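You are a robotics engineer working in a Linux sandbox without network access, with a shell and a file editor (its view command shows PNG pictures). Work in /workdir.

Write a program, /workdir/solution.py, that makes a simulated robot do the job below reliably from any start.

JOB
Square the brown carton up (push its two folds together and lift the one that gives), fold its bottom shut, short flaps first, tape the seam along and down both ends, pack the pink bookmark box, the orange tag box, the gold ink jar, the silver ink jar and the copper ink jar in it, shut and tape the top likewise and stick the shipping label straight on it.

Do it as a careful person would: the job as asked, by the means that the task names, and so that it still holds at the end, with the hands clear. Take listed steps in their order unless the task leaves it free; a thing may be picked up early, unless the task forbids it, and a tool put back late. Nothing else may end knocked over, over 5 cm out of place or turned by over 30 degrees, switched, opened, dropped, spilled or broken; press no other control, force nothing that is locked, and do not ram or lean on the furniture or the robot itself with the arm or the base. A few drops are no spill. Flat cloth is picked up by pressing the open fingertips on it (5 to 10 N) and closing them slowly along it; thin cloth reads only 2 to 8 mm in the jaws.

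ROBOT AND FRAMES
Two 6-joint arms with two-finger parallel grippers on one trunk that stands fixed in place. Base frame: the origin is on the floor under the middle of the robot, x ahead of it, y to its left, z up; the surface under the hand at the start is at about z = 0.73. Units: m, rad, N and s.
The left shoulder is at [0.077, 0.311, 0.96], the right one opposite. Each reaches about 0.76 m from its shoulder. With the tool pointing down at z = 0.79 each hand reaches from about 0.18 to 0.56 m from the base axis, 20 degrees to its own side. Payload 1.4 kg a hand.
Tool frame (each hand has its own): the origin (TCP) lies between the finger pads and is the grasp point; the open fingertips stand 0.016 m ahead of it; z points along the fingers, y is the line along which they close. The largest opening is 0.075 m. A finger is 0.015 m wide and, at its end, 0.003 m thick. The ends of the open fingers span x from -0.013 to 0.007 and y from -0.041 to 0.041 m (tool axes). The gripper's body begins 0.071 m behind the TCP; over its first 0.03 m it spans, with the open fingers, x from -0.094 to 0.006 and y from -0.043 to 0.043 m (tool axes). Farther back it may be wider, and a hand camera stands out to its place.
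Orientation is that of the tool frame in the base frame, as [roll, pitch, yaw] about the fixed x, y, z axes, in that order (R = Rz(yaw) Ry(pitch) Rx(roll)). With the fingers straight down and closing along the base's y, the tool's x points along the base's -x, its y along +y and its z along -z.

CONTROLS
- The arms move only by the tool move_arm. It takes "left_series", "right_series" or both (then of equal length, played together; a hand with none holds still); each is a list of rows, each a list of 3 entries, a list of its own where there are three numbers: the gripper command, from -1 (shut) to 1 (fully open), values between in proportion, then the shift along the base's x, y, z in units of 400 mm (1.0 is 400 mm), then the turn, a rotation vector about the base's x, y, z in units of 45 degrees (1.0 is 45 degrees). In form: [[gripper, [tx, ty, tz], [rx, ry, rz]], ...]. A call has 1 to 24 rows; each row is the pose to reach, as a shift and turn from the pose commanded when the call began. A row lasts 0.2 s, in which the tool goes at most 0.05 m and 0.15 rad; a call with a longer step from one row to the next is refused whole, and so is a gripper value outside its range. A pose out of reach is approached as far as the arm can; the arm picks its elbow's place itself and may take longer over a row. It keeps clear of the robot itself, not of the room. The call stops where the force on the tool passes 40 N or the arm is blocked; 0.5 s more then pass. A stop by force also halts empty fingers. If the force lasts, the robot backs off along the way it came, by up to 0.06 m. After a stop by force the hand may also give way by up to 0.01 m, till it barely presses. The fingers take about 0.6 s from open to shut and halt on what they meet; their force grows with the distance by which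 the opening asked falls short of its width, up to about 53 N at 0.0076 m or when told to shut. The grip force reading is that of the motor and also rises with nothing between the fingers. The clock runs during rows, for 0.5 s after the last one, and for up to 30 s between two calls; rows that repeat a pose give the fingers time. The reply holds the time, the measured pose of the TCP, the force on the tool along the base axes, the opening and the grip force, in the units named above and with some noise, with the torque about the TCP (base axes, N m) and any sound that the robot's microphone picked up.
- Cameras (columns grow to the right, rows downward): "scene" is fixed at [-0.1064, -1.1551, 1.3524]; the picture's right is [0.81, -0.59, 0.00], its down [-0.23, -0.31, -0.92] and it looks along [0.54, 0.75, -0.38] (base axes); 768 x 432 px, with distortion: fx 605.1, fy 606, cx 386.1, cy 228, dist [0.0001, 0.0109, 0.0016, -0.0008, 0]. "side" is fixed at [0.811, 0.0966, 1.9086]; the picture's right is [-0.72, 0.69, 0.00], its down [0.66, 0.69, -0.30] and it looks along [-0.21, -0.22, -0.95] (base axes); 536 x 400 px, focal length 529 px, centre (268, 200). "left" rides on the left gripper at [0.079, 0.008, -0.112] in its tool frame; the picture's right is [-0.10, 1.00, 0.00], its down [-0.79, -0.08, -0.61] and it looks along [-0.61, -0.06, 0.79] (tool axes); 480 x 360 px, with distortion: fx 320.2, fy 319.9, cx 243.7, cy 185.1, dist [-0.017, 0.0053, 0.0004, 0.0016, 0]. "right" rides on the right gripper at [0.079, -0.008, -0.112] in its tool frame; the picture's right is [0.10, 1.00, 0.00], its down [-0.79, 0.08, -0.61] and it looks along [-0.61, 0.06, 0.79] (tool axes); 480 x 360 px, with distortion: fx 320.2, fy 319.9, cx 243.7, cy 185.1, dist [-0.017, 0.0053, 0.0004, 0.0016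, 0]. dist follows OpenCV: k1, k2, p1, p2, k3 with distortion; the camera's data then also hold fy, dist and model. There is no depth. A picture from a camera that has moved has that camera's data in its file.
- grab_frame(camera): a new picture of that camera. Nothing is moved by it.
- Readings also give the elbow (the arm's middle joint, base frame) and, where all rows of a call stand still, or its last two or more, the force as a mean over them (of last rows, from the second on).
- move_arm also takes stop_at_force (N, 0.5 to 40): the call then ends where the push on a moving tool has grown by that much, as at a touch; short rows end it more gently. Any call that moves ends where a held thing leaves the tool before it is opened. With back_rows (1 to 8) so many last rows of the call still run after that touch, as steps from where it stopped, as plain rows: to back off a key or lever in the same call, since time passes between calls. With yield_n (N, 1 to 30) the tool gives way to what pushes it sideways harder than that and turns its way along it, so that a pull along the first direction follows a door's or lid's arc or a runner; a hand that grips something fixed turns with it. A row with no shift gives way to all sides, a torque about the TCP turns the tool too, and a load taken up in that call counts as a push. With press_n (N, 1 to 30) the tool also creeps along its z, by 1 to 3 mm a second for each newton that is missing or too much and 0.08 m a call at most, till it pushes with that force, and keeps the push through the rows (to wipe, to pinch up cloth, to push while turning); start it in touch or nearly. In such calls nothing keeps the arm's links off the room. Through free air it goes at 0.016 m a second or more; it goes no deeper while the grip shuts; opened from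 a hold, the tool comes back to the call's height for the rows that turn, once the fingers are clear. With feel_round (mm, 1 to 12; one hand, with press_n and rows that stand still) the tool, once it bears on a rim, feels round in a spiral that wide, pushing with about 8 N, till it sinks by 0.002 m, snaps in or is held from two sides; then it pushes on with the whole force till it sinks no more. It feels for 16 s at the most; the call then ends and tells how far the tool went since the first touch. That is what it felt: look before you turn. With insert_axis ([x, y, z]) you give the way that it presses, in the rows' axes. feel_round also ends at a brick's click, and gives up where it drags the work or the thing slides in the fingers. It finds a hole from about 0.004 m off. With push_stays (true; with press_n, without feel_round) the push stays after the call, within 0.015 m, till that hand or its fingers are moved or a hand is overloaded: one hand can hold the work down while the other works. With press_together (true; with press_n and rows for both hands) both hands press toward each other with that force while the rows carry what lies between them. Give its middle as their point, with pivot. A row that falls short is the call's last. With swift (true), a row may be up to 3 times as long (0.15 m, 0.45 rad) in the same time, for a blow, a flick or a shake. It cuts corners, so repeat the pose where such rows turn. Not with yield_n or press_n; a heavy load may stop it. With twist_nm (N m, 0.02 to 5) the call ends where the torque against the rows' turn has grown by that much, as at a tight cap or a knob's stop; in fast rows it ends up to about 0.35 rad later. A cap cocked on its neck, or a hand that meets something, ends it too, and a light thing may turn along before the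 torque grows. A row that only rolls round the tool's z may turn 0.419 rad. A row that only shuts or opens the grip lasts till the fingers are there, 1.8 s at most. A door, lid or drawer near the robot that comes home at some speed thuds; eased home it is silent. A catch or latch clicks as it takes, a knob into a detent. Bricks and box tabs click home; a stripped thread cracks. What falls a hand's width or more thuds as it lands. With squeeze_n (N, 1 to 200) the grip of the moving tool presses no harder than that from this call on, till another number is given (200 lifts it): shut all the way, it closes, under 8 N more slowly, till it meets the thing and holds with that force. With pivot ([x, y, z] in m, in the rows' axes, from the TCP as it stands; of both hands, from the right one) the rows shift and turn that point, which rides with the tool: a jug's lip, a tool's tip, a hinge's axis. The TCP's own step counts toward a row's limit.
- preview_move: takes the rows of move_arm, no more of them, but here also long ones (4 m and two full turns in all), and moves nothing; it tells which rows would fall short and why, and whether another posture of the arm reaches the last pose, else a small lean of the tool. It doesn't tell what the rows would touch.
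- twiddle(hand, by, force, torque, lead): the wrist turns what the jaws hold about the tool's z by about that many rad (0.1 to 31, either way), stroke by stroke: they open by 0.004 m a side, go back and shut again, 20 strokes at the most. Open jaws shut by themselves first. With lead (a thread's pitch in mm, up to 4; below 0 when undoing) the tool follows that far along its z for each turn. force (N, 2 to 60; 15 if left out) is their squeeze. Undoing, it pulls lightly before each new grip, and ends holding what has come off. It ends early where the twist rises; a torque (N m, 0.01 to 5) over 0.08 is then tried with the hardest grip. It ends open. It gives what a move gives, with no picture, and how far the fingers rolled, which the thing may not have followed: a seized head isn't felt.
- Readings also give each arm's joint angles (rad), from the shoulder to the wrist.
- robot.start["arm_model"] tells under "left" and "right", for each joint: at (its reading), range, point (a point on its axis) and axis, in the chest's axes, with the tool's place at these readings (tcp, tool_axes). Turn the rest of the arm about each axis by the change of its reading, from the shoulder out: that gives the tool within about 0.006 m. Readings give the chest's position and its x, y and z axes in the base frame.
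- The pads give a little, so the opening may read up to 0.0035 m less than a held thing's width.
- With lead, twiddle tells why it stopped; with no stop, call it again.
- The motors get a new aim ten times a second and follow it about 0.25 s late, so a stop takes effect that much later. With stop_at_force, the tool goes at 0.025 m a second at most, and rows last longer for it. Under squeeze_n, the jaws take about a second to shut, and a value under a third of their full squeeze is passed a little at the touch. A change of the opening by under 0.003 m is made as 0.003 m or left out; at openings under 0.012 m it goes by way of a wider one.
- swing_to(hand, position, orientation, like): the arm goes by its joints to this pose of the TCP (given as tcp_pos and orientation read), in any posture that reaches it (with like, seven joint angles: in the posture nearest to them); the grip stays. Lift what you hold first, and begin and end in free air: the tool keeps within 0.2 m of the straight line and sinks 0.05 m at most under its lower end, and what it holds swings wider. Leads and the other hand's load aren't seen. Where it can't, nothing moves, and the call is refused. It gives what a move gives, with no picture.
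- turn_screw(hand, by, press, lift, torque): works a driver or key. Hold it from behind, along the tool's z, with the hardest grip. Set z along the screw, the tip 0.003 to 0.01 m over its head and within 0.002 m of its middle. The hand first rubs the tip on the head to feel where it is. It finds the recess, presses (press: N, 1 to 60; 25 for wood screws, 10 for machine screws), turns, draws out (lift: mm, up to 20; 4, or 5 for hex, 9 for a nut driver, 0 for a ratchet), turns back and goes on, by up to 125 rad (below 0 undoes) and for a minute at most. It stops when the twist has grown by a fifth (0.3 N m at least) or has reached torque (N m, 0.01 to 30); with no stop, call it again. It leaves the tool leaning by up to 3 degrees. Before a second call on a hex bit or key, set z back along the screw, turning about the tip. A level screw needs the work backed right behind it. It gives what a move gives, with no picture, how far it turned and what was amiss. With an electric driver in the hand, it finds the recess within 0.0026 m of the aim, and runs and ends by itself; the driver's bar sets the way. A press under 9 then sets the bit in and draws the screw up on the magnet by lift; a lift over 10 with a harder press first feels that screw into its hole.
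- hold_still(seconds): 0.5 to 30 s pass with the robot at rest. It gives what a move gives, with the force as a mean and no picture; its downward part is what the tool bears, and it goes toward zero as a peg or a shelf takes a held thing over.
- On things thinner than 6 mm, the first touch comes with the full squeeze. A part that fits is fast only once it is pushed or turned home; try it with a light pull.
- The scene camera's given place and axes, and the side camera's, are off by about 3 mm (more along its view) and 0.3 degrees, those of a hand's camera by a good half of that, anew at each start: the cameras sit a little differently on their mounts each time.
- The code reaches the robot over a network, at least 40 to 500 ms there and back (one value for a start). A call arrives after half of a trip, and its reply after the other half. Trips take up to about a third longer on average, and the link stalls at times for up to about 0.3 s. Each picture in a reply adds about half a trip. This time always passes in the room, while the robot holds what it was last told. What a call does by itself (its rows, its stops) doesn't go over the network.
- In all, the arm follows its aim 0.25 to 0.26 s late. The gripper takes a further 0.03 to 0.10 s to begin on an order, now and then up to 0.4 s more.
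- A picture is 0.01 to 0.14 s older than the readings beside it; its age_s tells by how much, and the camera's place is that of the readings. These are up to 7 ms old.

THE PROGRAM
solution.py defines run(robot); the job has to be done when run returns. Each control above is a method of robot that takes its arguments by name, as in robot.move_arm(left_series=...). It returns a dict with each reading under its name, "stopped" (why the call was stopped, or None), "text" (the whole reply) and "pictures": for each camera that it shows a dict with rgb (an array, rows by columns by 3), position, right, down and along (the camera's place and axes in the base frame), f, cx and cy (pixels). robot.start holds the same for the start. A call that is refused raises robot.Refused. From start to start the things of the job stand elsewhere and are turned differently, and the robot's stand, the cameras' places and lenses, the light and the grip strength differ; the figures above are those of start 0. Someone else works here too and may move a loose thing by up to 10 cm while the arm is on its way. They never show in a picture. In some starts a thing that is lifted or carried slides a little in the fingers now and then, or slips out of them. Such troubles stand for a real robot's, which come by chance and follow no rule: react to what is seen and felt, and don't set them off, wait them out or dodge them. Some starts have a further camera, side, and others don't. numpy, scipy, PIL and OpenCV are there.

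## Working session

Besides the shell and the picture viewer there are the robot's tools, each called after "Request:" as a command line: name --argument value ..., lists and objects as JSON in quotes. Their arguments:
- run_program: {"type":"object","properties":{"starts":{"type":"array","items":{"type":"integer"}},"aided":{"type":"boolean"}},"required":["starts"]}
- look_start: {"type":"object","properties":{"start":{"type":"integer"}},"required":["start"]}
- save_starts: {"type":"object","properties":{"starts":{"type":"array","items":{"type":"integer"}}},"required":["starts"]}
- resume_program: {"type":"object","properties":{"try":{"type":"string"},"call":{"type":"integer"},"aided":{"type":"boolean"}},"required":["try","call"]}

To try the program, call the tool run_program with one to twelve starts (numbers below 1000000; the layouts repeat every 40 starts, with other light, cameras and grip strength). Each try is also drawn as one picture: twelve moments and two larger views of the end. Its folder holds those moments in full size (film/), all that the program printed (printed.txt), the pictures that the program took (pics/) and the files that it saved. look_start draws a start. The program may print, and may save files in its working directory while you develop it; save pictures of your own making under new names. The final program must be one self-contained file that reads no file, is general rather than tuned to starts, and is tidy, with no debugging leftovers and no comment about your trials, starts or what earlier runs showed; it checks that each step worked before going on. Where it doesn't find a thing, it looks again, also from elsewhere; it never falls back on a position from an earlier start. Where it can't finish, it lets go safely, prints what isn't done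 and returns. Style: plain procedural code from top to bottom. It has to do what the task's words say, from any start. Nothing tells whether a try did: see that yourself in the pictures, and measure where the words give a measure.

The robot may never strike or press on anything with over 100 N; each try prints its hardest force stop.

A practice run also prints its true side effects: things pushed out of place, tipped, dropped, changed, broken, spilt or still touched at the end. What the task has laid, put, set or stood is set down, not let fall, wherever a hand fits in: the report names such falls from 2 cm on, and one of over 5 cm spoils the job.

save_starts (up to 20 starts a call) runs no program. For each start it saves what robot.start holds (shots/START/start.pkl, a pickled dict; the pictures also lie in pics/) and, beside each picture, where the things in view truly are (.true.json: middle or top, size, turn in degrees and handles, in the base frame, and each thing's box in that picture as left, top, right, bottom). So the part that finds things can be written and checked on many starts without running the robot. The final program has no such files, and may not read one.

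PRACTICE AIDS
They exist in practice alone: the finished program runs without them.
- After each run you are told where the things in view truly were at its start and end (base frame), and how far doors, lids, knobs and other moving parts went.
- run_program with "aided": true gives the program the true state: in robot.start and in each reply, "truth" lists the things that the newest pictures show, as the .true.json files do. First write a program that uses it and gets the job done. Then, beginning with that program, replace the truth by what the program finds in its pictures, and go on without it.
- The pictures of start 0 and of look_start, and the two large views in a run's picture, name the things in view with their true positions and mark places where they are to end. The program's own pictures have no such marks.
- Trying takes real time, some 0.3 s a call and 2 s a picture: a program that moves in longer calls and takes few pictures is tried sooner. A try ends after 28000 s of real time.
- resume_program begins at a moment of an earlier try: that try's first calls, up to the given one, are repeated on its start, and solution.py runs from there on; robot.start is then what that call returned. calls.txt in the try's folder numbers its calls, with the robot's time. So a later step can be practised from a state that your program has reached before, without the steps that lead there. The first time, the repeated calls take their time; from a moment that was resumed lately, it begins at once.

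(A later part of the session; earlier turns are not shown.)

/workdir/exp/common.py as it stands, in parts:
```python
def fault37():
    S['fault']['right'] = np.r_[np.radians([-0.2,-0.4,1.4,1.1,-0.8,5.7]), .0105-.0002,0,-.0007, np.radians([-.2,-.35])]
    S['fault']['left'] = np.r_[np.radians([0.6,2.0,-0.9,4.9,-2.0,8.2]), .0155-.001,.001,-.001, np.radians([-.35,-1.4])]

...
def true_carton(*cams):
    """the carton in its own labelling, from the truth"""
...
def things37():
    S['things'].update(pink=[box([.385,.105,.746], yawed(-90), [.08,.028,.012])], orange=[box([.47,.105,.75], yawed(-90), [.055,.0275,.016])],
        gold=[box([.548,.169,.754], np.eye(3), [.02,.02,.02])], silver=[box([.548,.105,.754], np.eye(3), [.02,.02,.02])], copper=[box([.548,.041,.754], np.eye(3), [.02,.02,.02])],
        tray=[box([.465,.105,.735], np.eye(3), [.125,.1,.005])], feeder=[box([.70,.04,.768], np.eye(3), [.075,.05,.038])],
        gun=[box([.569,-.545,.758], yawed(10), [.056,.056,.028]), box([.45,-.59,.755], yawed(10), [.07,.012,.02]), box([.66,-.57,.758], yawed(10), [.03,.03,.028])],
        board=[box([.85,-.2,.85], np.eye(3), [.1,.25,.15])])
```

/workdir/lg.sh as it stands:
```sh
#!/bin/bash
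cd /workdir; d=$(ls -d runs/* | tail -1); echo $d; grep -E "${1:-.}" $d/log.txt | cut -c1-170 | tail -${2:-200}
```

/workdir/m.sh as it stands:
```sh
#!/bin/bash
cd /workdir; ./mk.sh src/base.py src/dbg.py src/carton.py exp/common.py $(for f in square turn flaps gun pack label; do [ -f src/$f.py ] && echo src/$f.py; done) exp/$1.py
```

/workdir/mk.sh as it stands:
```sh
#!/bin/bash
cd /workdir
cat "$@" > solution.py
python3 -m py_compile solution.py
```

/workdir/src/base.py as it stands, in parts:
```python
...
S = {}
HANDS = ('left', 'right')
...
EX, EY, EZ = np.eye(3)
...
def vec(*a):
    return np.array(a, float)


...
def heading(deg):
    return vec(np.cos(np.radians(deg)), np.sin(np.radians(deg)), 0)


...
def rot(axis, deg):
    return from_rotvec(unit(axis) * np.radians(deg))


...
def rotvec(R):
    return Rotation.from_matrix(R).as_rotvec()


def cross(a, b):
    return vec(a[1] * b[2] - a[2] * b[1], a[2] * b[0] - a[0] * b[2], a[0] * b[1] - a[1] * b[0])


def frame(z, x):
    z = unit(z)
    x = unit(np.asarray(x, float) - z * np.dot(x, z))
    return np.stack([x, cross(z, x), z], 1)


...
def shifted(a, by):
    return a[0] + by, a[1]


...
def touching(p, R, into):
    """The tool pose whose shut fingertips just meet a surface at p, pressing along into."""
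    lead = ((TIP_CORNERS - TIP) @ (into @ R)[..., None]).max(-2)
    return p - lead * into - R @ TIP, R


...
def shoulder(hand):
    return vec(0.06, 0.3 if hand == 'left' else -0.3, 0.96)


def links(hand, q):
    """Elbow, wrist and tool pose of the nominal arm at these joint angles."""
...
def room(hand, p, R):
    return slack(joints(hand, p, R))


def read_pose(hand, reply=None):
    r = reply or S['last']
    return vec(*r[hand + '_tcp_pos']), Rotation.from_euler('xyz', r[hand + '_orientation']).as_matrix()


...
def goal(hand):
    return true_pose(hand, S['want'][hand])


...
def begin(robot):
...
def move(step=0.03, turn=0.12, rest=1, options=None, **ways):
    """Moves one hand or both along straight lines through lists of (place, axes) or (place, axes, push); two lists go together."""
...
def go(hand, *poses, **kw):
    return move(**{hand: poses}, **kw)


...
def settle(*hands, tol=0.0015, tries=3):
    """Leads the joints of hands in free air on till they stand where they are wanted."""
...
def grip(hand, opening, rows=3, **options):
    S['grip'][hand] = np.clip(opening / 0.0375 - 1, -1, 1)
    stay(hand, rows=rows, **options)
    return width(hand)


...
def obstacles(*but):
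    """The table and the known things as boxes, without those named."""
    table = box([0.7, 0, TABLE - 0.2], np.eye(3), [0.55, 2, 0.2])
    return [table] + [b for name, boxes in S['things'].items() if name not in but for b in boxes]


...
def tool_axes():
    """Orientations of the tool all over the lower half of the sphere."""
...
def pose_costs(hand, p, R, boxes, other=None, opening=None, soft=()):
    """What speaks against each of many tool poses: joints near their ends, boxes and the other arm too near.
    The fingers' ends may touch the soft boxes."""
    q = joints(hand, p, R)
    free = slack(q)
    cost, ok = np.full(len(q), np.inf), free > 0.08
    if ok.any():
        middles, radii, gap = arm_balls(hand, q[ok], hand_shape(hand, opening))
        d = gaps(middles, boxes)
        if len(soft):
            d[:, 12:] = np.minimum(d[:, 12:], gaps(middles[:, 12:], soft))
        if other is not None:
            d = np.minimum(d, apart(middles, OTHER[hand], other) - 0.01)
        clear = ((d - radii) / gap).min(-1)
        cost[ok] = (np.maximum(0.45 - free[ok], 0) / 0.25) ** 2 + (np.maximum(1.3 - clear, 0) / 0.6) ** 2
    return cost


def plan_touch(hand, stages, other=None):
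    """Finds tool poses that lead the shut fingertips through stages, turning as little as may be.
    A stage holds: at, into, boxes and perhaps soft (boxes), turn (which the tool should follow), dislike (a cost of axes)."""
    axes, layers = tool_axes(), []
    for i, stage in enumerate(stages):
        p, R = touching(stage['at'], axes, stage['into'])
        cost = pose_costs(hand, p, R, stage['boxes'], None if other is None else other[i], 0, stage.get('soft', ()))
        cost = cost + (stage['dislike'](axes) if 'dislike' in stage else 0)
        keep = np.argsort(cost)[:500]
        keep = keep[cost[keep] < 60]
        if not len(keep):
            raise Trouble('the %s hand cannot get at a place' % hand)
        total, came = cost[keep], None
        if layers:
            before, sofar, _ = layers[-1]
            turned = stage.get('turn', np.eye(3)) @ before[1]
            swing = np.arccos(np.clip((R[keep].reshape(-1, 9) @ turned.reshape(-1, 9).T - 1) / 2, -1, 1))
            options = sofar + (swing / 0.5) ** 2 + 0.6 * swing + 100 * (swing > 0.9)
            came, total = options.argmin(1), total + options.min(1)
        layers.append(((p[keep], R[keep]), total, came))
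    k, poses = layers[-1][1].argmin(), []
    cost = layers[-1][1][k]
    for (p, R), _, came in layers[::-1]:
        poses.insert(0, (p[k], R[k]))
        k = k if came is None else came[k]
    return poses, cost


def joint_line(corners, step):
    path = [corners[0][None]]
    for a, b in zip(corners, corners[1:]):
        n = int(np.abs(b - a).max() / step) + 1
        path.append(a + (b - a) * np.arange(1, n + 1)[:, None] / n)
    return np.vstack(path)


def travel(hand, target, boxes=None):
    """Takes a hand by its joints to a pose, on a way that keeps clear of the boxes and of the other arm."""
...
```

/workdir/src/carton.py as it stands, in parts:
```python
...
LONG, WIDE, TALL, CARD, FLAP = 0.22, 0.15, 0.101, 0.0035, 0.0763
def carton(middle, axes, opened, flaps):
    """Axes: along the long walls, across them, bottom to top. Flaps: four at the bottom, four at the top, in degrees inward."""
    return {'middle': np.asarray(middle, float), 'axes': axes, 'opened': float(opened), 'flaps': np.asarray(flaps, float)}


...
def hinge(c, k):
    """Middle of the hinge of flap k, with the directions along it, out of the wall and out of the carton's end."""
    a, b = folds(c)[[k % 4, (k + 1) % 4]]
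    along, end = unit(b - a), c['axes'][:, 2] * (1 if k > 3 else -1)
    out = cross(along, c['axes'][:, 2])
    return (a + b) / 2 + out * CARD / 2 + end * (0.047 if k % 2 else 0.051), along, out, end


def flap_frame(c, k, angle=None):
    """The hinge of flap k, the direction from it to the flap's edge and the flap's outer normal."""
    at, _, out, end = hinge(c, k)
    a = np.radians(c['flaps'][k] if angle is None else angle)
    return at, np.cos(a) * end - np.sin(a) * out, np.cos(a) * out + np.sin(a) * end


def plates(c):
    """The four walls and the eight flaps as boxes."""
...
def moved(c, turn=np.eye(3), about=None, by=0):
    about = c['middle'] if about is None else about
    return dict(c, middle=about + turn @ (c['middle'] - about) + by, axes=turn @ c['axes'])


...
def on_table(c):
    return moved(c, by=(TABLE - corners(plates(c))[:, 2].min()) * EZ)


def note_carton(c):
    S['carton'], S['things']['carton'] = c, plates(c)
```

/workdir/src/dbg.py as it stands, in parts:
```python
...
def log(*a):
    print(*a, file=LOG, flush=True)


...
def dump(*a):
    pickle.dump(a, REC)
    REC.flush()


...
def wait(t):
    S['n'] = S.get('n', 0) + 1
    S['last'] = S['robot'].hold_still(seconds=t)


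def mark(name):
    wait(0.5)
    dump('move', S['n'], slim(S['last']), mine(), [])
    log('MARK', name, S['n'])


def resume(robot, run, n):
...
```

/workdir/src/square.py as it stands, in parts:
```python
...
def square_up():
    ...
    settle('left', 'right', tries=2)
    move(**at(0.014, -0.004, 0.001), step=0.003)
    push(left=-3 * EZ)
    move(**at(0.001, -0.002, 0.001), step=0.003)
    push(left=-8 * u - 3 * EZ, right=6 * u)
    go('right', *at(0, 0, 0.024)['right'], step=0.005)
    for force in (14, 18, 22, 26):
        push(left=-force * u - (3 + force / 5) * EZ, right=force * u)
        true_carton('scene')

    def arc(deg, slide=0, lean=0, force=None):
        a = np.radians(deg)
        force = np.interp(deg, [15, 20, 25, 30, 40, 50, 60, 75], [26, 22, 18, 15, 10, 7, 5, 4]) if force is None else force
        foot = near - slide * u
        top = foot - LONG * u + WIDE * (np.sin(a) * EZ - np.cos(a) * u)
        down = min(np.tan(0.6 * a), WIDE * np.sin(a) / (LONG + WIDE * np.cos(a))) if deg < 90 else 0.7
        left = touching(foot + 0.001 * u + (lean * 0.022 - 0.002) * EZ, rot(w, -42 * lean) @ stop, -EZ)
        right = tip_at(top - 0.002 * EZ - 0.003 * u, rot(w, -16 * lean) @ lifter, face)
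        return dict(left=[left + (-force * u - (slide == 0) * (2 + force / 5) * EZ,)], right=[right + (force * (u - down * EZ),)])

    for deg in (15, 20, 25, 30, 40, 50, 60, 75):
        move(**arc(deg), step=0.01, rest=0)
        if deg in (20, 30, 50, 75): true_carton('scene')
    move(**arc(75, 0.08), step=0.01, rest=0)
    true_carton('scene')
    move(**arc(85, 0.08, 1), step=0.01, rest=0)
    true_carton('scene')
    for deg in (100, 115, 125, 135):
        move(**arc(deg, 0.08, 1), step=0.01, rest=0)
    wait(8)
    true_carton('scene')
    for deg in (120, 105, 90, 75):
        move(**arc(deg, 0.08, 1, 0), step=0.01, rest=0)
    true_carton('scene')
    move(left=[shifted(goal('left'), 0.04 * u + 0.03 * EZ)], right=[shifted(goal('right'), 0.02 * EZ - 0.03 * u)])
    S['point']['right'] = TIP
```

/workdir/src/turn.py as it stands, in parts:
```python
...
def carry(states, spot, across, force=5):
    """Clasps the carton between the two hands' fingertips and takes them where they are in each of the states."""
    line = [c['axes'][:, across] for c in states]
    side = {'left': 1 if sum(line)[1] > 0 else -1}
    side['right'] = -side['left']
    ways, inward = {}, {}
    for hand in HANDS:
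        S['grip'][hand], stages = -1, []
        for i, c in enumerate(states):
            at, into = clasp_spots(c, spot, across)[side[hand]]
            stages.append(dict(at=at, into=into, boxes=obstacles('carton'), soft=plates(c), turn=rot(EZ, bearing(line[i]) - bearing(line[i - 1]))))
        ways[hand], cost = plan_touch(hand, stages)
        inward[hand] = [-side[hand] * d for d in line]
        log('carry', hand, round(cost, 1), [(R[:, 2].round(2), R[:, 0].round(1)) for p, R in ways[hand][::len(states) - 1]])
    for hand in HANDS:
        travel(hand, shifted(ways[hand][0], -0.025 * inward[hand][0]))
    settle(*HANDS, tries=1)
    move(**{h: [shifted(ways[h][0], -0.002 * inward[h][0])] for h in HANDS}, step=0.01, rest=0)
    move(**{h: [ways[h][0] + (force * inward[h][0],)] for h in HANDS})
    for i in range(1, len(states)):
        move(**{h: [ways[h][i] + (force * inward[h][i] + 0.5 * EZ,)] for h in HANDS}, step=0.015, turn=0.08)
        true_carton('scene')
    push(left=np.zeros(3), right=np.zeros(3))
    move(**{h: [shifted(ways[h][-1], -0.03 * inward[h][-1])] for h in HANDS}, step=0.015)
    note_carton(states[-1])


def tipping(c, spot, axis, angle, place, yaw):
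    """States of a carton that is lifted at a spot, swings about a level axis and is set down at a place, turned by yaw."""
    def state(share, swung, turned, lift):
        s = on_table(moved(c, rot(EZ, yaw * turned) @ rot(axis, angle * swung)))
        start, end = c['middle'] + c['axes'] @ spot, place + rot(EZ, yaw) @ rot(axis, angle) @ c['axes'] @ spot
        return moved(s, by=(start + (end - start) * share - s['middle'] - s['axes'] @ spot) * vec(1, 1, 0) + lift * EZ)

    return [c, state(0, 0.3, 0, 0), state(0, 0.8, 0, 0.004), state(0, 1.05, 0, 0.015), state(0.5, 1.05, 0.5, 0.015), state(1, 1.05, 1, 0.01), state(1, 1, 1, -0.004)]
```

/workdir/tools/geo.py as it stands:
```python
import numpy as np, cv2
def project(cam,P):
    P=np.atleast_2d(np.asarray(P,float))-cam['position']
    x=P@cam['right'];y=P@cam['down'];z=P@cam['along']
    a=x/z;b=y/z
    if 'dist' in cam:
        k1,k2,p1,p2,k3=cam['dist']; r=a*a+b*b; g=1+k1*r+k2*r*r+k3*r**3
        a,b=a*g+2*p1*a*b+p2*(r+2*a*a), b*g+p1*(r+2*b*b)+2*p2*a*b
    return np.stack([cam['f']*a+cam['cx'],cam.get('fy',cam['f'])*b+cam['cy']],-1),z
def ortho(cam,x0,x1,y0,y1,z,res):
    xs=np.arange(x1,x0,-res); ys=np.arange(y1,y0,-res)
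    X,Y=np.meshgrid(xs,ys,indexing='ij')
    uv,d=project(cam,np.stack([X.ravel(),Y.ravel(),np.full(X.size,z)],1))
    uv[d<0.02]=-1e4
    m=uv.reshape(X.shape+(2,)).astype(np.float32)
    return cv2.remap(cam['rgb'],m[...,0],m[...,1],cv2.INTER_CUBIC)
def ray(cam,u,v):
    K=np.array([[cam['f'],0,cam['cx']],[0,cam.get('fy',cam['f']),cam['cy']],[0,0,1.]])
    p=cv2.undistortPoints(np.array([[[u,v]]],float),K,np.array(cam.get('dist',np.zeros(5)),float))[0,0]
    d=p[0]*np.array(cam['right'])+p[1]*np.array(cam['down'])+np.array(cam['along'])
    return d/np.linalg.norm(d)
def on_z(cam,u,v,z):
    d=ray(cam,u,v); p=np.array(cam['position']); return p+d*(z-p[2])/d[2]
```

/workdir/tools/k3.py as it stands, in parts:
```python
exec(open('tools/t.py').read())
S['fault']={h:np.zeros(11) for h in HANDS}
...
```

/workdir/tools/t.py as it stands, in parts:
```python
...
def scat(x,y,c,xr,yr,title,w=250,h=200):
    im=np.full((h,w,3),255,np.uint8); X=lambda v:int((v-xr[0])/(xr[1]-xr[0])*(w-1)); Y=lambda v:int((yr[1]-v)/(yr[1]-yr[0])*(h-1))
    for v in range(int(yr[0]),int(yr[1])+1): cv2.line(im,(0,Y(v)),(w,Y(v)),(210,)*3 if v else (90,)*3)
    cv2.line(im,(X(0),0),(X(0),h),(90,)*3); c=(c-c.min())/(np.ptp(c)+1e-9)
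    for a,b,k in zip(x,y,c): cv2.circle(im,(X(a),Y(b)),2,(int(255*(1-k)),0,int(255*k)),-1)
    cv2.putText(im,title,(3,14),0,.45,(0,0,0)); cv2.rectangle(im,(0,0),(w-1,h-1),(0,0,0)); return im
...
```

```bash
cd /workdir && cat > tools/lay.py <<'EOF'
import json, glob, numpy as np
def things(s):
    t = {}
    for f in sorted(glob.glob('/workdir/shots/%d/pics/*.true.json' % s)):
        t.update({x['name']: x for x in json.load(open(f))['things']})
    return t
if __name__ == '__main__':
    for s in range(40):
        t = things(s)
        f = lambda n: '%4d %4d %4d' % (t[n]['centre'][0] * 1000, t[n]['centre'][1] * 1000, t[n]['yaw']) if n in t else ' ' * 14
        print('%2d' % s, '|'.join(f(n) for n in ('brown carton', 'pink bookmark box', 'copper ink jar', 'shipping label', 'red tape gun')))
EOF
python3 tools/lay.py
```

```text
 0  503 -152  -91| 391  108  -94| 549   32  -94| 650   35  -85|              
 1  481 -198  -62| 393  101  -86| 560   49  -86| 688   34  -76|              
 2  481  -97  -74| 392  152  -89| 556   89  -89| 691   84  -95|              
 3  407 -175  -95| 293  115  -91| 456   49  -91| 568   48  -95|              
 4  410 -155  -90| 335  105  -90| 498   41  -90| 627   40  -90|              
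 5  422 -149  -81| 390  114  -92| 550   44  -92| 677   40  -90|              
 6  389 -191  -59| 329   63  -89| 494    3  -89| 602  -19  -83|              
 7               | 335  105  -90| 498   41  -90| 627   40  -90|              
 8  433  -96  -64| 385  155  -90| 548   91  -90| 677   90  -90|              
 9  491 -145  -88| 393  133  -88| 558   75  -88| 649   86  -90|              
10  409 -170  -84| 343  115  -91| 505   48  -91| 640   39  -92|              
11               | 289   49  -93| 448  -25  -93| 566   -1 -104|              
12               | 433  177  -86| 600  124  -86| 707  145 -105|              
13  386 -185  -96| 331   64  -90| 495    2  -90| 622   -8 -106|              
14  469  -74  -90| 387  193  -88| 552  136  -88| 665  121  -66|              
15  342 -151 -104| 283   87  -88| 447   27  -88| 596   38  -91|              
16  479 -110  -77| 437  147  -88| 603   89  -88| 744   92  -87|              
17               | 278    7  -90| 441  -58  -90| 586  -64  -92|              
18  403 -201 -104| 338   50  -92| 499  -19  -92| 653   -8  -93|              
19  460 -105  -90| 385  155  -90| 548   91  -90| 677   90  -90|              
20  397  -85 -102| 341  164  -91| 503   98  -91| 600   93 -100|              
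21  479 -189  -91| 395   85  -83| 564   40  -83| 669   48  -97|              
22  439 -134  -79| 345  162  -94| 503   88  -94| 617   84  -90|              
23  373 -184  -91| 278   48  -91| 439  -19  -91| 557  -15  -83|              
24               | 435  105  -90| 598   41  -90| 747   30  -69|              
25  446 -140 -101| 385  162  -98| 537   75  -98| 674   84  -84|              
26  417  -93    5| 340  206  -92| 500  136  -92| 637  125  -70|              
27               | 380  106  -89| 544   44  -89| 678   43  -90|              
28  381 -248  -86| 286    7  -90| 449  -57  -90| 560  -53  -98|              
29               | 337  -15  -87| 503  -69  -87| 652  -69  -77|              
30  510  -94  -72| 393  149  -90| 557   86  -90| 663  102 -105|              
31  518 -175  -83| 485  105  -90| 648   41  -90| 753   50 -109|              
32  399 -207 -106| 292   47  -85| 460   -2  -85| 602  -18  -92|              
33  377  -44 -100| 330  194  -90| 493  130  -90| 655  155 -115|              
34               | 285    5  -90| 448  -59  -90| 580  -73  -83|              
35  415 -155  -82| 392   80  -85| 560   30  -85| 672   33  -72|              
36  510 -155  -90| 435  105  -90| 598   41  -90| 727   40  -90|              
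37  460 -155  -90| 385  105  -90| 548   41  -90| 677   40  -90|              
38  510 -155  -90| 435  105  -90| 598   41  -90| 727   40  -90|              
39               | 385  105  -90| 548   41  -90| 677   40  -90|              
```

```bash
cd /workdir && cat > tools/k4.py <<'EOF'
exec(open('tools/t.py').read()); exec(open('src/carton.py').read())
S['fault']={h:np.zeros(11) for h in HANDS}; S['grip']={h:-.3 for h in HANDS}; S['held']={h:np.zeros((0,4)) for h in HANDS}; S['things']={}
def rng(hand,c,k,side=0,depth=.02):
    at,reach,n=flap_frame(c,k); out=[]
    p=at+reach*(FLAP-depth)+side*c['axes'][:,1]
    u=c['axes'][:,0]; fwd=cross(EZ,u)*-1
    for sg in (1,-1):
        T=np.arange(-90,91,5)
        R=np.array([frame(-EZ*np.cos(np.radians(t))+fwd*np.sin(np.radians(t)),sg*(fwd*np.cos(np.radians(t))+EZ*np.sin(np.radians(t)))) for t in T])
        ok=room(hand,p[None].repeat(len(T),0),R)>.12
        out.append((int(T[ok].min()),int(T[ok].max())) if ok.any() else None)
    return out
for hand in HANDS:
  for xy in ((.46,-.25),(.40,-.3),(.5,-.18)):
    for psi in (75,90,120,150,180):
        u=heading(psi); w=heading(psi-90)
        c=carton([*xy,.8085],np.stack([u,EZ,w],1),90,np.zeros(8))
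        e=on_table(moved(c,rot(u,90)))
        print(hand,xy,psi,'L',rng(hand,c,1),rng(hand,e,1),'  R',rng(hand,c,3),rng(hand,e,3))
EOF
python3 tools/k4.py | sed 's/None/-/g'
```

```text
left (0.46, -0.25) 75 L [-, (15, 85)] [-, (50, 90)]   R [-, -] [-, -]
left (0.46, -0.25) 90 L [-, (15, 90)] [-, (55, 90)]   R [-, -] [-, -]
left (0.46, -0.25) 120 L [-, -] [-, -]   R [-, -] [-, -]
left (0.46, -0.25) 150 L [(-90, -60), -] [(-90, -65), (-50, -50)]   R [-, -] [-, -]
left (0.46, -0.25) 180 L [(-90, -70), -] [(-90, -50), -]   R [-, -] [-, -]
left (0.4, -0.3) 75 L [-, (20, 90)] [-, (55, 90)]   R [-, -] [-, -]
left (0.4, -0.3) 90 L [(5, 65), (25, 85)] [-, (60, 90)]   R [-, -] [-, -]
left (0.4, -0.3) 120 L [-, -] [-, -]   R [-, -] [-, -]
left (0.4, -0.3) 150 L [(-90, -65), -] [(-90, -60), -]   R [-, -] [-, -]
left (0.4, -0.3) 180 L [(-90, -80), -] [(-90, -55), -]   R [-, -] [-, -]
left (0.5, -0.18) 75 L [-, (10, 80)] [-, (45, 90)]   R [-, (55, 90)] [-, (90, 90)]
left (0.5, -0.18) 90 L [-, (5, 85)] [-, (45, 90)]   R [-, -] [-, -]
left (0.5, -0.18) 120 L [-, -] [-, -]   R [-, -] [-, -]
left (0.5, -0.18) 150 L [(-90, -50), -] [(-80, -65), (-80, -50)]   R [-, -] [-, -]
left (0.5, -0.18) 180 L [(-90, -55), -] [(-90, -45), -]   R [-, -] [-, -]
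right (0.46, -0.25) 75 L [-, (-25, 80)] [-, (15, 90)]   R [-, (-35, 45)] [-, (5, 90)]
right (0.46, -0.25) 90 L [-, (-25, 70)] [-, (10, 90)]   R [-, (-30, 55)] [-, (5, 90)]
right (0.46, -0.25) 120 L [-, (-35, 45)] [-, (5, 90)]   R [-, (-25, 80)] [-, (15, 90)]
right (0.46, -0.25) 150 L [(10, 85), (-55, 75)] [-, (-5, 90)]   R [(-20, 80), (-25, 80)] [(15, 60), (30, 90)]
right (0.46, -0.25) 180 L [(-55, 65), (-80, 25)] [(-25, 60), (-30, 55)]   R [(-50, 0), (-35, 20)] [-, -]
right (0.4, -0.3) 75 L [-, (-35, 75)] [-, (5, 90)]   R [-, (-45, 35)] [-, (0, 80)]
right (0.4, -0.3) 90 L [-, (-40, 45)] [-, (0, 90)]   R [-, (-40, 45)] [-, (0, 90)]
right (0.4, -0.3) 120 L [-, (-50, 30)] [-, (-5, 75)]   R [(20, 75), (-35, 80)] [-, (5, 90)]
right (0.4, -0.3) 150 L [(-15, 90), (-70, 50)] [(25, 80), (-15, 80)]   R [(-35, 75), (-45, 65)] [(5, 80), (15, 80)]
right (0.4, -0.3) 180 L [(-65, 60), (-85, 5)] [(-35, 45), (-45, 35)]   R [(-70, 25), (-75, 30)] [-, -]
right (0.5, -0.18) 75 L [-, (-10, 85)] [-, (30, 90)]   R [-, (-30, 60)] [-, (5, 90)]
right (0.5, -0.18) 90 L [-, (-15, 75)] [-, (20, 90)]   R [-, (-25, 65)] [-, (10, 90)]
right (0.5, -0.18) 120 L [-, (-25, 65)] [-, (10, 90)]   R [-, (-15, 75)] [-, (20, 90)]
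right (0.5, -0.18) 150 L [-, (-35, 80)] [-, (5, 90)]   R [(5, 70), (-5, 85)] [-, (40, 90)]
right (0.5, -0.18) 180 L [(-40, 70), (-65, 45)] [(-15, 80), (-10, 75)]   R [-, -] [-, -]
```

```bash
cd /workdir && python3 - <<'EOF'
s=open('src/base.py').read()
a=s.index('def plan_touch'); b=s.index('def joint_line')
s=s[:a]+'''def touches(at, into, **more):
    """A stage at which the shut fingertips meet a surface."""
    return dict(poses=touching(at, tool_axes(), into), opening=0, **more)


def pinches(at, normal, opening, **more):
    """A stage at which the fingers close along a normal."""
    first = frame(cross(normal, vec(0.3, 0.2, 1)), normal)[:, [1, 0, 2]] * vec(-1, 1, 1)
    R = np.array([rot(normal, a) @ first * flip for a in range(0, 360, 5) for flip in (vec(1, 1, 1), vec(-1, -1, 1))])
    return dict(poses=(np.tile(at, (len(R), 1)), R), opening=opening, **more)


def plan(hand, stages):
    """Picks a tool pose for each stage, so that the hand keeps clear and turns little.
    A stage holds poses, opening and boxes, and perhaps soft (boxes), other (the other arm's joints),
    turn (which the tool should follow from the stage before) and dislike (a cost of the tool's axes)."""
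    layers = []
    for stage in stages:
        p, R = stage['poses']
        cost = pose_costs(hand, p, R, stage['boxes'], stage.get('other'), stage['opening'], stage.get('soft', ()))
        cost = cost + (stage['dislike'](R) if 'dislike' in stage else 0)
        keep = np.argsort(cost)[:500]
        keep = keep[cost[keep] < 60]
        if not len(keep):
            return None, np.inf
        total, came = cost[keep], None
        if layers:
            before, sofar, _ = layers[-1]
            turned = stage.get('turn', np.eye(3)) @ before[1]
            swing = np.arccos(np.clip((R[keep].reshape(-1, 9) @ turned.reshape(-1, 9).T - 1) / 2, -1, 1))
            options = sofar + (swing / 0.5) ** 2 + 0.6 * swing + 100 * (swing > 0.9)
            came, total = options.argmin(1), total + options.min(1)
        layers.append(((p[keep], R[keep]), total, came))
    k, poses = layers[-1][1].argmin(), []
    cost = layers[-1][1][k]
    for (p, R), _, came in layers[::-1]:
        poses.insert(0, (p[k], R[k]))
        k = k if came is None else came[k]
    return poses, cost


'''+s[b:]
open('src/base.py','w').write(s)
s=open('src/turn.py').read()
s=s.replace("stages.append(dict(at=at, into=into, boxes","stages.append(touches(at, into, boxes").replace('plan_touch(','plan(')
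s+='''

def stand_up(end, place, yaw):
    """Takes the lying carton by a short flap at one end and stands it at a place with that end up."""
    c, best = S['carton'], (np.inf,)
    axis = cross(hinge(c, 4 * end)[3], EZ)
    for k in (4 * end + 1, 4 * end + 3):
        at, reach, _ = flap_frame(c, k)
        spot = c['axes'].T @ (at + reach * (FLAP - 0.018) - c['middle'])
        states = tipping(c, spot, axis, 90, place, yaw)
        stages = [pinches(s['middle'] + s['axes'] @ spot, flap_frame(s, k)[2], 0.01 if i else 0.035, boxes=obstacles('carton') + plates(s),
                          turn=s['axes'] @ states[i - 1]['axes'].T) for i, s in enumerate(states)]
        way, cost = plan('right', stages)
        log('stand', k, cost, way and [R[:, 2].round(2) for p, R in way])
        best = min(best, (cost, way, states), key=lambda b: b[0])
    _, way, states = best
    S['grip']['right'] = 0.035 / 0.0375 - 1
    travel('right', shifted(way[0], -0.05 * way[0][1][:, 2]))
    go('right', way[0], step=0.02)
    settle('right', tries=1)
    grip('right', 0, squeeze_n=3)
    true_carton('scene')
    for i in range(1, len(way)):
        go('right', way[i], step=0.015, turn=0.08)
        true_carton('scene')
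    grip('right', 0.035, squeeze_n=200)
    go('right', shifted(way[-1], -0.05 * way[-1][1][:, 2]))
    note_carton(states[-1])
'''
s=s.replace("return [c, state(0, 0.3, 0, 0), state(0, 0.8, 0, 0.004), state(0, 1.05, 0, 0.015), state(0.5, 1.05, 0.5, 0.015), state(1, 1.05, 1, 0.01), state(1, 1, 1, -0.004)]",
"return [c, state(0, 0.25, 0, 0), state(0, 0.5, 0, 0), state(0, 0.75, 0, 0.004), state(0.4, 0.9, 0.4, 0.01), state(0.8, 1, 0.8, 0.012), state(1, 1, 1, -0.002)]")
open('src/turn.py','w').write(s)
s=open('src/square.py').read()
s=s.replace("""    for deg in (120, 105, 90, 75):
        move(**arc(deg, 0.08, 1, 0), step=0.01, rest=0)
    true_carton('scene')
    move(left=[shifted(goal('left'), 0.04 * u + 0.03 * EZ)], right=[shifted(goal('right'), 0.02 * EZ - 0.03 * u)])
""","""    for deg, off in ((120, 0), (105, 0.002), (95, 0.008), (85, 0.015)):
        way = arc(deg, 0.08, 1, 0)
        move(left=way['left'], right=[shifted(way['right'][0], off * EZ) + (np.zeros(3),)], step=0.01, rest=0)
        true_carton('scene')
    move(left=[shifted(goal('left'), 0.04 * u + 0.03 * EZ)], right=[shifted(goal('right'), 0.02 * EZ - 0.04 * u)])
""").replace('wait(8)','wait(2)').replace("        true_carton('scene')\n\n    def arc","\n    def arc").replace("        if deg in (20, 30, 50, 75): true_carton('scene')\n","")
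s=s.replace("step=0.01, rest=0)\n    true_carton('scene')\n    move(**arc(85, 0.08, 1), step=0.01, rest=0)\n    true_carton('scene')\n","step=0.01, rest=0)\n    move(**arc(85, 0.08, 1), step=0.01, rest=0)\n")
open('src/square.py','w').write(s)
EOF
cat > exp/a1.py <<'EOF'

def run(robot):
    begin(robot); fault37(); things37()
    note_carton(true_carton())
    square_up()
    note_carton(true_carton('scene'))
    mark('squared')
    stand_up(0, vec(.47, -.22, 0), 35)
    note_carton(true_carton('scene'))
    mark('tipped')
EOF
cat > exp/a2.py <<'EOF'

def run(robot):
    resume(robot, '030_start37', 48)
    stand_up(0, vec(.47, -.22, 0), 35)
EOF
./m.sh a2 && time python3 tools/dry.py 030_start37 48 && grep -E "stand|travel" /tmp/dry/log.txt; ./m.sh a1
```

```text
Traceback (most recent call last):
  File "/workdir/tools/dry.py", line 43, in <module>
    runpy.run_path('/workdir/solution.py')['run'](r)
    ~~~~~~~~~~~~~~~~~~~~~~~~~~~~~~~~~~~~~~~~~~~~~^^^
  File "/workdir/solution.py", line 780, in run
    stand_up(0, vec(.47, -.22, 0), 35)
    ~~~~~~~~^^^^^^^^^^^^^^^^^^^^^^^^^^
  File "/workdir/solution.py", line 766, in stand_up
    travel('right', shifted(way[0], -0.05 * way[0][1][:, 2]))
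    ~~~~~~^^^^^^^^^^^^^^^^^^^^^^^^^^^^^^^^^^^^^^^^^^^^^^^^^^^
  File "/workdir/solution.py", line 453, in travel
    return play({hand: [(q, np.zeros(3)) for q in joint_line(best[1], 0.1)[1:]] + [(q1, np.zeros(3))]})
  File "/workdir/solution.py", line 217, in play
    raise Trouble('a pose is out of the %s arm\'s reach' % h)
<run_path>.Trouble: a pose is out of the right arm's reach

real	0m1.571s
user	0m0.974s
sys	0m0.134s
```

```bash
cd /workdir && cat /tmp/dry/log.txt | cut -c1-400
```

```text
resumed 030_start37 48 62.5
stand 1 5.0521171051881515 [array([ 0.92,  0.09, -0.38]), array([ 0.81,  0.06, -0.59]), array([ 0.64,  0.02, -0.77]), array([ 0.43, -0.01, -0.9 ]), array([ 0.3 ,  0.05, -0.95]), array([ 0.26,  0.08, -0.96]), array([ 0.24,  0.11, -0.96])]
stand 3 6.3399631061144355 [array([ 0.79,  0.13, -0.6 ]), array([ 0.81,  0.06, -0.59]), array([ 0.64,  0.02, -0.77]), array([ 0.43, -0.01, -0.9 ]), array([ 0.38,  0.05, -0.92]), array([ 0.34,  0.1 , -0.93]), array([ 0.32,  0.14, -0.94])]
travel right 0.0 [0.026 0.006]
```

```bash
cd /workdir && python3 - <<'EOF'
s=open('src/base.py').read()
s=s.replace("""        cost[ok] = (np.maximum(0.45 - free[ok], 0) / 0.25) ** 2 + (np.maximum(1.3 - clear, 0) / 0.6) ** 2
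""","""        wrist = np.linalg.norm((middles[:, -5] - shoulder(hand))[:, :2], axis=1)
        cost[ok] = (np.maximum(0.45 - free[ok], 0) / 0.25) ** 2 + (np.maximum(1.3 - clear, 0) / 0.6) ** 2 + (np.maximum(0.16 - wrist, 0) / 0.03) ** 2
""")
s=s.replace("""        cost = pose_costs(hand, p, R, stage['boxes'], stage.get('other'), stage['opening'], stage.get('soft', ()))
        cost = cost + (stage['dislike'](R) if 'dislike' in stage else 0)
""","""        cost = stage['dislike'](R) if 'dislike' in stage else 0
        for back in {0, stage.get('back', 0)}:
            cost = cost + pose_costs(hand, p - back * R[..., 2], R, stage['boxes'], stage.get('other'), stage['opening'], stage.get('soft', ()))
""").replace("turn (which the tool should follow from the stage before) and dislike (a cost of the tool's axes).","back (how far the tool must be able to draw back), turn (which it should follow from the stage before) and dislike (a cost of its axes).")
open('src/base.py','w').write(s)
s=open('src/turn.py').read()
s=s.replace("turn=s['axes'] @ states[i - 1]['axes'].T) for","turn=s['axes'] @ states[i - 1]['axes'].T, back=0.04 * (i in (0, len(states) - 1))) for").replace("-0.05 * way","-0.04 * way")
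open('src/turn.py','w').write(s)
EOF
./m.sh a2 && time python3 tools/dry.py 030_start37 48 && grep -E "stand|travel" /tmp/dry/log.txt; ./m.sh a1
```

```text
dry ok 19 calls 82 s
stand 1 9.111480253513758 [array([ 0.79,  0.13, -0.6 ]), array([ 0.81,  0.06, -0.59]), array([ 0.64,  0.02, -0.77]), array([ 0.43, -0.01, -0.9 ]), array([ 0.3 ,  0.05, -0.95]), array([ 0.26,  0.08, -0.96]), array([ 0.32,  0.14, -0.94])]
stand 3 7.46230955940217 [array([ 0.73,  0.14, -0.67]), array([ 0.81,  0.06, -0.59]), array([ 0.64,  0.02, -0.77]), array([ 0.43, -0.01, -0.9 ]), array([ 0.38,  0.05, -0.92]), array([ 0.34,  0.1 , -0.93]), array([ 0.39,  0.17, -0.9 ])]
travel right 0.003 [ 0.026 -0.008]
real	0m1.410s
user	0m1.001s
sys	0m0.135s
```

Request:
run_program --starts '[37]' --aided true

```text
start 37: the program ran to its end; ended at 80 s after 62 calls; force stops 0; side effects: none; picture: runs/031_start37/film.png
truly, at the start (base frame, m): brown carton middle [0.46, -0.155, 0.732], turned -90.0 degrees; pink bookmark box middle [0.385, 0.105, 0.746], turned -90.0 degrees; brown carton inside top [0.415, -0.155, 0.808], turned -90.0 degrees; orange tag box middle [0.47, 0.105, 0.75], turned -90.0 degrees; gold ink jar middle [0.548, 0.169, 0.754], turned -90.0 degrees; silver ink jar middle [0.548, 0.105, 0.754], turned -90.0 degrees; copper ink jar middle [0.548, 0.041, 0.754], turned -90.0 degrees; shipping label middle [0.677, 0.04, 0.805], turned -90.0 degrees; brown carton left bottom flap middle [0.375, -0.12, 0.738], turned to 0.0 degrees (shut 90.0, open 0.0); brown carton front bottom flap middle [0.371, -0.155, 0.732], turned to 0.0 degrees (shut 90.0, open 0.0); brown carton left wall middle [0.46, -0.12, 0.738], turned to 2.0 degrees (shut 90.0, open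 0.0); brown carton back bottom flap middle [0.371, -0.305, 0.741], turned to 0.0 degrees (shut 90.0, open 0.0); brown carton right bottom flap middle [0.375, -0.34, 0.734], turned to -0.0 degrees (shut 90.0, open 0.0); brown carton back wall middle [0.46, -0.305, 0.741], turned to 178.0 degrees (shut 90.0, open 0.0); brown carton left top flap middle [0.545, -0.12, 0.738], turned to 0.0 degrees (shut 90.0, open 0.0); brown carton right wall middle [0.46, -0.34, 0.734], turned to 2.0 degrees (shut 90.0, open 0.0)
truly, at the end (base frame, m): brown carton middle [0.459, -0.244, 0.732], turned -90.0 degrees; pink bookmark box middle [0.385, 0.105, 0.746], turned -90.0 degrees; brown carton inside top [0.414, -0.244, 0.808], turned -90.0 degrees; orange tag box middle [0.47, 0.105, 0.75], turned -90.0 degrees; gold ink jar middle [0.548, 0.169, 0.754], turned -90.0 degrees; silver ink jar middle [0.548, 0.105, 0.754], turned -90.0 degrees; copper ink jar middle [0.548, 0.041, 0.754], turned -90.0 degrees; shipping label middle [0.677, 0.04, 0.805], turned -90.0 degrees; brown carton left wall middle [0.458, -0.157, 0.805], turned to 70.3 degrees (shut 90.0, open 0.0); brown carton left top flap middle [0.543, -0.156, 0.805], turned to 0.0 degrees (shut 90.0, open 0.0); brown carton left bottom flap middle [0.373, -0.159, 0.805], turned to 1.5 degrees (shut 90.0, open 0.0); order tray middle [0.465, 0.105, 0.735], turned -90.0 degrees; brown carton back bottom flap middle [0.37, -0.295, 0.877], turned to 0.0 degrees (shut 90.0, open 0.0); brown carton front top flap middle [0.548, -0.243, 0.732], turned to 0.1 degrees (shut 90.0, open 0.0); brown carton front bottom flap middle [0.37, -0.244, 0.732], turned to 0.1 degrees (shut 90.0, open 0.0); brown carton back wall middle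 [0.459, -0.294, 0.877], turned to 109.7 degrees (shut 90.0, open 0.0)
truly, parts that move: brown carton left bottom flap turns from 90 (shut) to 0 (open) degrees: 0 at the start, 0 to 1.5 on the way, 1.5 at the end; brown carton front bottom flap turns from 90 (shut) to 0 (open) degrees: 0 at the start, 0 to 0.1 on the way, 0.1 at the end; brown carton left wall turns from 90 (shut) to 0 (open) degrees: 2 at the start, 2 to 135 on the way, 70.3 at the end; brown carton back bottom flap turns from 90 (shut) to 0 (open) degrees: 0 at the start, 0 to 0 on the way, 0 at the end; brown carton right bottom flap turns from 90 (shut) to 0 (open) degrees: -0 at the start, -0 to -0 on the way, -0 at the end; brown carton back wall turns from 90 (shut) to 0 (open) degrees: 178 at the start, 45 to 178 on the way, 109.7 at the end; brown carton left top flap turns from 90 (shut) to 0 (open) degrees: 0 at the start, 0 to 0 on the way, 0 at the end; brown carton right wall turns from 90 (shut) to 0 (open) degrees: 2 at the start, 2 to 135 on the way, 88 at the end
```

```bash
cd /workdir && ./lg.sh '>|MARK|stand|travel|!|#(4[0-9]|5[0-9]) r' 42
```

```text
runs/031_start37
   > #0 carton [ 460. -230.  736.] u [-0.  1.  0.] w [ 1.  0. -0.] open 2 [ 0.  0.  0. -0.  0.  0.  0.  0.] fit 0.5 n14
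travel left 0.003 [0.239 0.031]
travel right 0.003 [0.133 0.031]
   > #30 carton [ 458. -186.  798.] u [0.01 1.   0.07] w [ 1.   -0.01  0.  ] open 135 [ 0. -0.  0. -0.  0.  0.  0. -0.] fit 0.5 n14
   > #32 carton [ 457. -200.  795.] u [ 0.01  1.   -0.  ] w [ 1.   -0.01  0.  ] open 125 [ 0. -0.  0. -0.  0.  0.  0. -0.] fit 0.6 n14
   > #34 carton [ 457. -219.  804.] u [0.01 1.   0.  ] w [ 1.   -0.01  0.  ] open 109 [ 0. -0.  0. -0.  0.  0.  0. -0.] fit 0.6 n14
   > #36 carton [ 457. -233.  808.] u [0.01 1.   0.  ] w [ 1.   -0.01  0.  ] open 98 [ 0. -0.  0. -0.  0.  0.  0. -0.] fit 0.8 n14
   > #38 carton [ 457. -246.  809.] u [0.01 1.   0.  ] w [ 1.   -0.01  0.  ] open 88 [ 0. -0.  0. -0.  0.  0.  0. -0.] fit 0.8 n14
   > #40 carton [ 457. -246.  809.] u [0.01 1.   0.  ] w [ 1.   -0.01  0.  ] open 88 [ 0. -0.  0. -0.  0.  0.  0. -0.] fit 0.8 n14
MARK squared 41
stand 1 4.058554990082495 [array([ 0.8 ,  0.02, -0.6 ]), array([ 0.8,  0. , -0.6]), array([ 0.62, -0.  , -0.78]), array([ 0.4 , -0.  , -0.92]), array([ 0.28,  0.06, -0.96
stand 3 12.779387093414046 [array([ 0.69,  0.02, -0.73]), array([ 0.75,  0.01, -0.66]), array([ 0.55,  0.  , -0.83]), array([ 0.4 , -0.  , -0.92]), array([ 0.36,  0.08, -
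travel right 0.001 [ 0.046 -0.006]
  #42 r [ 347. -129.  838.] e [15.  5. 16.] F [ 2. -1.  1.] w35 
     ! right hand out of reach, approached as far as the arm can: row 20 (row 20: the arm would meet the robot's body; short by 0.024 m and 0.07 rad)
  #43 r [ 358. -132.  788.] e [ -7.   2. -10.] F [-3. -1.  1.] w35 
  #44 r [ 365. -131.  799.] e [0. 3. 1.] F [ 0. -1. -3.] w35 
  #45 r [ 364. -132.  799.] e [-0.  2.  0.] F [-0. -0. -3.] w0 
   > #46 carton [ 459. -269.  805.] u [-0.01  1.   -0.  ] w [1.   0.01 0.  ] open 70 [ 0.  2.  0. -0.  0.  0.  0. -0.] fit 0.7 n13
  #47 r [ 363. -134.  878.] e [-2. -1. -3.] F [ 1. -2. -2.] w0 
   > #48 carton [ 459. -269.  805.] u [-0.01  1.   -0.  ] w [1.   0.01 0.  ] open 70 [ 0.  2.  0. -0.  0.  0.  0. -0.] fit 0.7 n13
  #49 r [ 356. -131.  928.] e [ -6.   3. -10.] F [-2. -2. -1.] w0 
   > #50 carton [ 459. -269.  805.] u [-0.01  1.   -0.  ] w [1.   0.01 0.  ] open 70 [ 0.  2.  0. -0.  0.  0.  0. -0.] fit 0.7 n13
  #51 r [ 351. -132.  955.] e [-7.  2. -9.] F [-4. -1. -2.] w0 
   > #52 carton [ 459. -269.  805.] u [-0.01  1.   -0.  ] w [1.   0.01 0.  ] open 70 [ 0.  2.  0. -0.  0.  0.  0. -0.] fit 0.7 n13
  #53 r [ 370. -129.  957.] e [ -8.   2. -10.] F [-4. -2. -2.] w0 
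   > #54 carton [ 459. -269.  805.] u [-0.01  1.   -0.  ] w [1.   0.01 0.  ] open 70 [ 0.  2.  0. -0.  0.  0.  0. -0.] fit 0.7 n13
  #55 r [ 390. -125.  950.] e [-8.  2. -9.] F [-4. -2. -1.] w0 
   > #56 carton [ 459. -269.  805.] u [-0.01  1.   -0.  ] w [1.   0.01 0.  ] open 70 [ 0.  2.  0. -0.  0.  0.  0. -0.] fit 0.7 n13
  #57 r [ 405. -122.  935.] e [ -6.   4. -11.] F [4. 3. 2.] w0 
   > #58 carton [ 459. -269.  805.] u [-0.01  1.   -0.  ] w [1.   0.01 0.  ] open 70 [ 0.  2.  0. -0.  0.  0.  0. -0.] fit 0.7 n13
  #59 r [ 405. -121.  935.] e [ -5.   4. -10.] F [2. 2. 1.] w35 
   > #61 carton [ 459. -269.  805.] u [-0.01  1.   -0.  ] w [1.   0.01 0.  ] open 70 [ 0.  2.  0. -0.  0.  0.  0. -0.] fit 0.7 n13
MARK tipped 62
```

```bash
cd /workdir && cat > exp/p1.py <<'EOF'

def run(robot):
    begin(robot)
    rng = np.random.default_rng(1)
    out = []
    for hand in HANDS:
        k = 1 if hand == 'left' else -1
        p0, R0 = read_pose(hand)
        n = 0
        while n < (60 if hand == 'left' else 260):
            q = vec(-k * rng.uniform(-.5, 1.5), rng.uniform(-.5, 1.8), rng.uniform(1.2, 3.0), rng.uniform(-1.4, 1.4), rng.uniform(-1, 1), rng.uniform(-1, 1))
            e, w, p, R = links(hand, q)
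            if not (.74 < p[2] < 1.05 and p[0] > .2 and w[0] < .26 and R[2, 2] < -.2 and abs(p[1]) < .45): continue
            n += 1
            try:
                r = robot.preview_move(**{hand + '_series': [[1, ((p - p0) / .4).tolist(), (rotvec(R @ R0.T) / (np.pi / 4)).tolist()]]})
                out.append((hand, q, r['text']))
            except robot.Refused as e:
                out.append((hand, q, 'REF ' + str(e)))
    pickle.dump(out, open('probe.pkl', 'wb'))
EOF
./m.sh p1
```

```text
(no output)
```

Request:
run_program --starts '[37]' --aided true

```text
start 37: the program ran to its end; ended at 14 s after 320 calls; force stops 0; side effects: none; picture: runs/032_start37/film.png
truly, at the start (base frame, m): brown carton middle [0.46, -0.155, 0.732], turned -90.0 degrees; pink bookmark box middle [0.385, 0.105, 0.746], turned -90.0 degrees; brown carton inside top [0.415, -0.155, 0.808], turned -90.0 degrees; orange tag box middle [0.47, 0.105, 0.75], turned -90.0 degrees; gold ink jar middle [0.548, 0.169, 0.754], turned -90.0 degrees; silver ink jar middle [0.548, 0.105, 0.754], turned -90.0 degrees; copper ink jar middle [0.548, 0.041, 0.754], turned -90.0 degrees; shipping label middle [0.677, 0.04, 0.805], turned -90.0 degrees; brown carton left bottom flap middle [0.375, -0.12, 0.738], turned to 0.0 degrees (shut 90.0, open 0.0); brown carton front bottom flap middle [0.371, -0.155, 0.732], turned to 0.0 degrees (shut 90.0, open 0.0); brown carton left wall middle [0.46, -0.12, 0.738], turned to 2.0 degrees (shut 90.0, open 0.0); brown carton back bottom flap middle [0.371, -0.305, 0.741], turned to 0.0 degrees (shut 90.0, open 0.0); brown carton right bottom flap middle [0.375, -0.34, 0.734], turned to -0.0 degrees (shut 90.0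, open 0.0); brown carton back wall middle [0.46, -0.305, 0.741], turned to 178.0 degrees (shut 90.0, open 0.0); brown carton left top flap middle [0.545, -0.12, 0.738], turned to 0.0 degrees (shut 90.0, open 0.0); brown carton right wall middle [0.46, -0.34, 0.734], turned to 2.0 degrees (shut 90.0, open 0.0)
truly, at the end (base frame, m): brown carton middle [0.46, -0.155, 0.732], turned -90.0 degrees; pink bookmark box middle [0.385, 0.105, 0.746], turned -90.0 degrees; brown carton inside top [0.415, -0.155, 0.808], turned -90.0 degrees; orange tag box middle [0.47, 0.105, 0.75], turned -90.0 degrees; gold ink jar middle [0.548, 0.169, 0.754], turned -90.0 degrees; silver ink jar middle [0.548, 0.105, 0.754], turned -90.0 degrees; copper ink jar middle [0.548, 0.041, 0.754], turned -90.0 degrees; shipping label middle [0.677, 0.04, 0.805], turned -90.0 degrees; brown carton left bottom flap middle [0.375, -0.12, 0.738], turned to 0.0 degrees (shut 90.0, open 0.0); brown carton front bottom flap middle [0.371, -0.155, 0.732], turned to 0.0 degrees (shut 90.0, open 0.0); brown carton left wall middle [0.46, -0.12, 0.738], turned to 2.0 degrees (shut 90.0, open 0.0); brown carton back bottom flap middle [0.371, -0.305, 0.741], turned to 0.0 degrees (shut 90.0, open 0.0); brown carton right bottom flap middle [0.375, -0.34, 0.734], turned to -0.0 degrees (shut 90.0, open 0.0); brown carton back wall middle [0.46, -0.305, 0.741], turned to 178.0 degrees (shut 90.0, open 0.0); brown carton left top flap middle [0.545, -0.12, 0.738], turned to 0.0 degrees (shut 90.0, open 0.0); brown carton right wall middle [0.46, -0.34, 0.734], turned to 2.0 degrees (shut 90.0, open 0.0)
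truly, parts that move: brown carton left bottom flap turns from 90 (shut) to 0 (open) degrees: 0 at the start, 0 to 0 on the way, 0 at the end; brown carton front bottom flap turns from 90 (shut) to 0 (open) degrees: 0 at the start, 0 to 0 on the way, 0 at the end; brown carton left wall turns from 90 (shut) to 0 (open) degrees: 2 at the start, 2 to 2 on the way, 2 at the end; brown carton back bottom flap turns from 90 (shut) to 0 (open) degrees: 0 at the start, 0 to 0 on the way, 0 at the end; brown carton right bottom flap turns from 90 (shut) to 0 (open) degrees: -0 at the start, -0 to -0 on the way, -0 at the end; brown carton back wall turns from 90 (shut) to 0 (open) degrees: 178 at the start, 178 to 178 on the way, 178 at the end; brown carton left top flap turns from 90 (shut) to 0 (open) degrees: 0 at the start, 0 to 0 on the way, 0 at the end; brown carton right wall turns from 90 (shut) to 0 (open) degrees: 2 at the start, 2 to 2 on the way, 2 at the end
```

```bash
cd /workdir && cat > tools/p1.py <<'EOF'
exec(open('tools/t.py').read())
import re, collections
d=sorted(glob.glob('runs/*/probe.pkl'))[-1]
out=pickle.load(open(d,'rb'))
print(collections.Counter(re.sub(r'[-\d.]+','#',t)[:150] for h,q,t in out).most_common(8))
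im=[]
W=np.array([links(h,q)[1]*vec(1,-1 if h=='left' else 1,1) for h,q,t in out]); c=np.array([1. if 'body' in t else 0.5 if 'short' in t and 'would' in t and 'body' not in t and 'No row' not in t else 0 for h,q,t in out])
cv2.imwrite('v/a.png',np.hstack([scat(W[:,1]*10,W[:,0]*10,c,(-4.5,0),(0,3),'wrist y,x',450,300),scat(W[:,0]*10,W[:,2]*10,c,(0,3),(7.5,12.5),'x,z',300,300)]))
EOF
python3 tools/p1.py
```

```text
[('every row is in reach', 242), ("right hand would fall short: row # (row #: the arm would meet the robot's body; short by # m and # rad; no clear posture reaches the last pose from he", 57), ("left hand would fall short: row # (row #: the arm would meet the robot's body; short by # m and # rad; no clear posture reaches the last pose from her", 14), ('right hand would fall short: row # (row #: joint # at its end (# is at the shoulder); short by # m and # rad; another posture of the arm reaches the l', 3), ('left hand would fall short: row # (row #: the arm would meet the other arm; short by # m and # rad; no clear posture reaches the last pose from here; ', 2), ("right hand would fall short: row # (row #: the arm would meet the robot's body; short by # m and # rad; another posture of the arm reaches the last po", 1), ('right hand would fall short: row # (row #: joint # at its end (# is at the shoulder); short by # m and # rad; no clear posture reaches the last pose f', 1)]
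```

```bash
cd /workdir && cat > tools/p1.py <<'EOF'
exec(open('tools/t.py').read())
d=sorted(glob.glob('runs/*/probe.pkl'))[-1]
out=pickle.load(open(d,'rb'))
W=np.array([links(h,q)[1]*vec(1,-1 if h=='left' else 1,1) for h,q,t in out]); c=np.array([1. if 'body' in t else 0 for h,q,t in out])
Q=np.array([q for h,q,t in out])
cv2.imwrite('v/a.png',np.hstack([scat(W[:,1]*10,W[:,0]*10,c,(-4.5,0),(-1,3),'wrist y,x',400,350),scat(W[:,0]*10,W[:,2]*10,c,(-1,3),(7.5,12.5),'x,z',300,350),scat(np.hypot(W[:,0]-.06,W[:,1]+.3)*10,W[:,2]*10,c,(0,3),(7.5,12.5),'r,z',300,350)]))
EOF
python3 tools/p1.py
```

```text
(no output)
```

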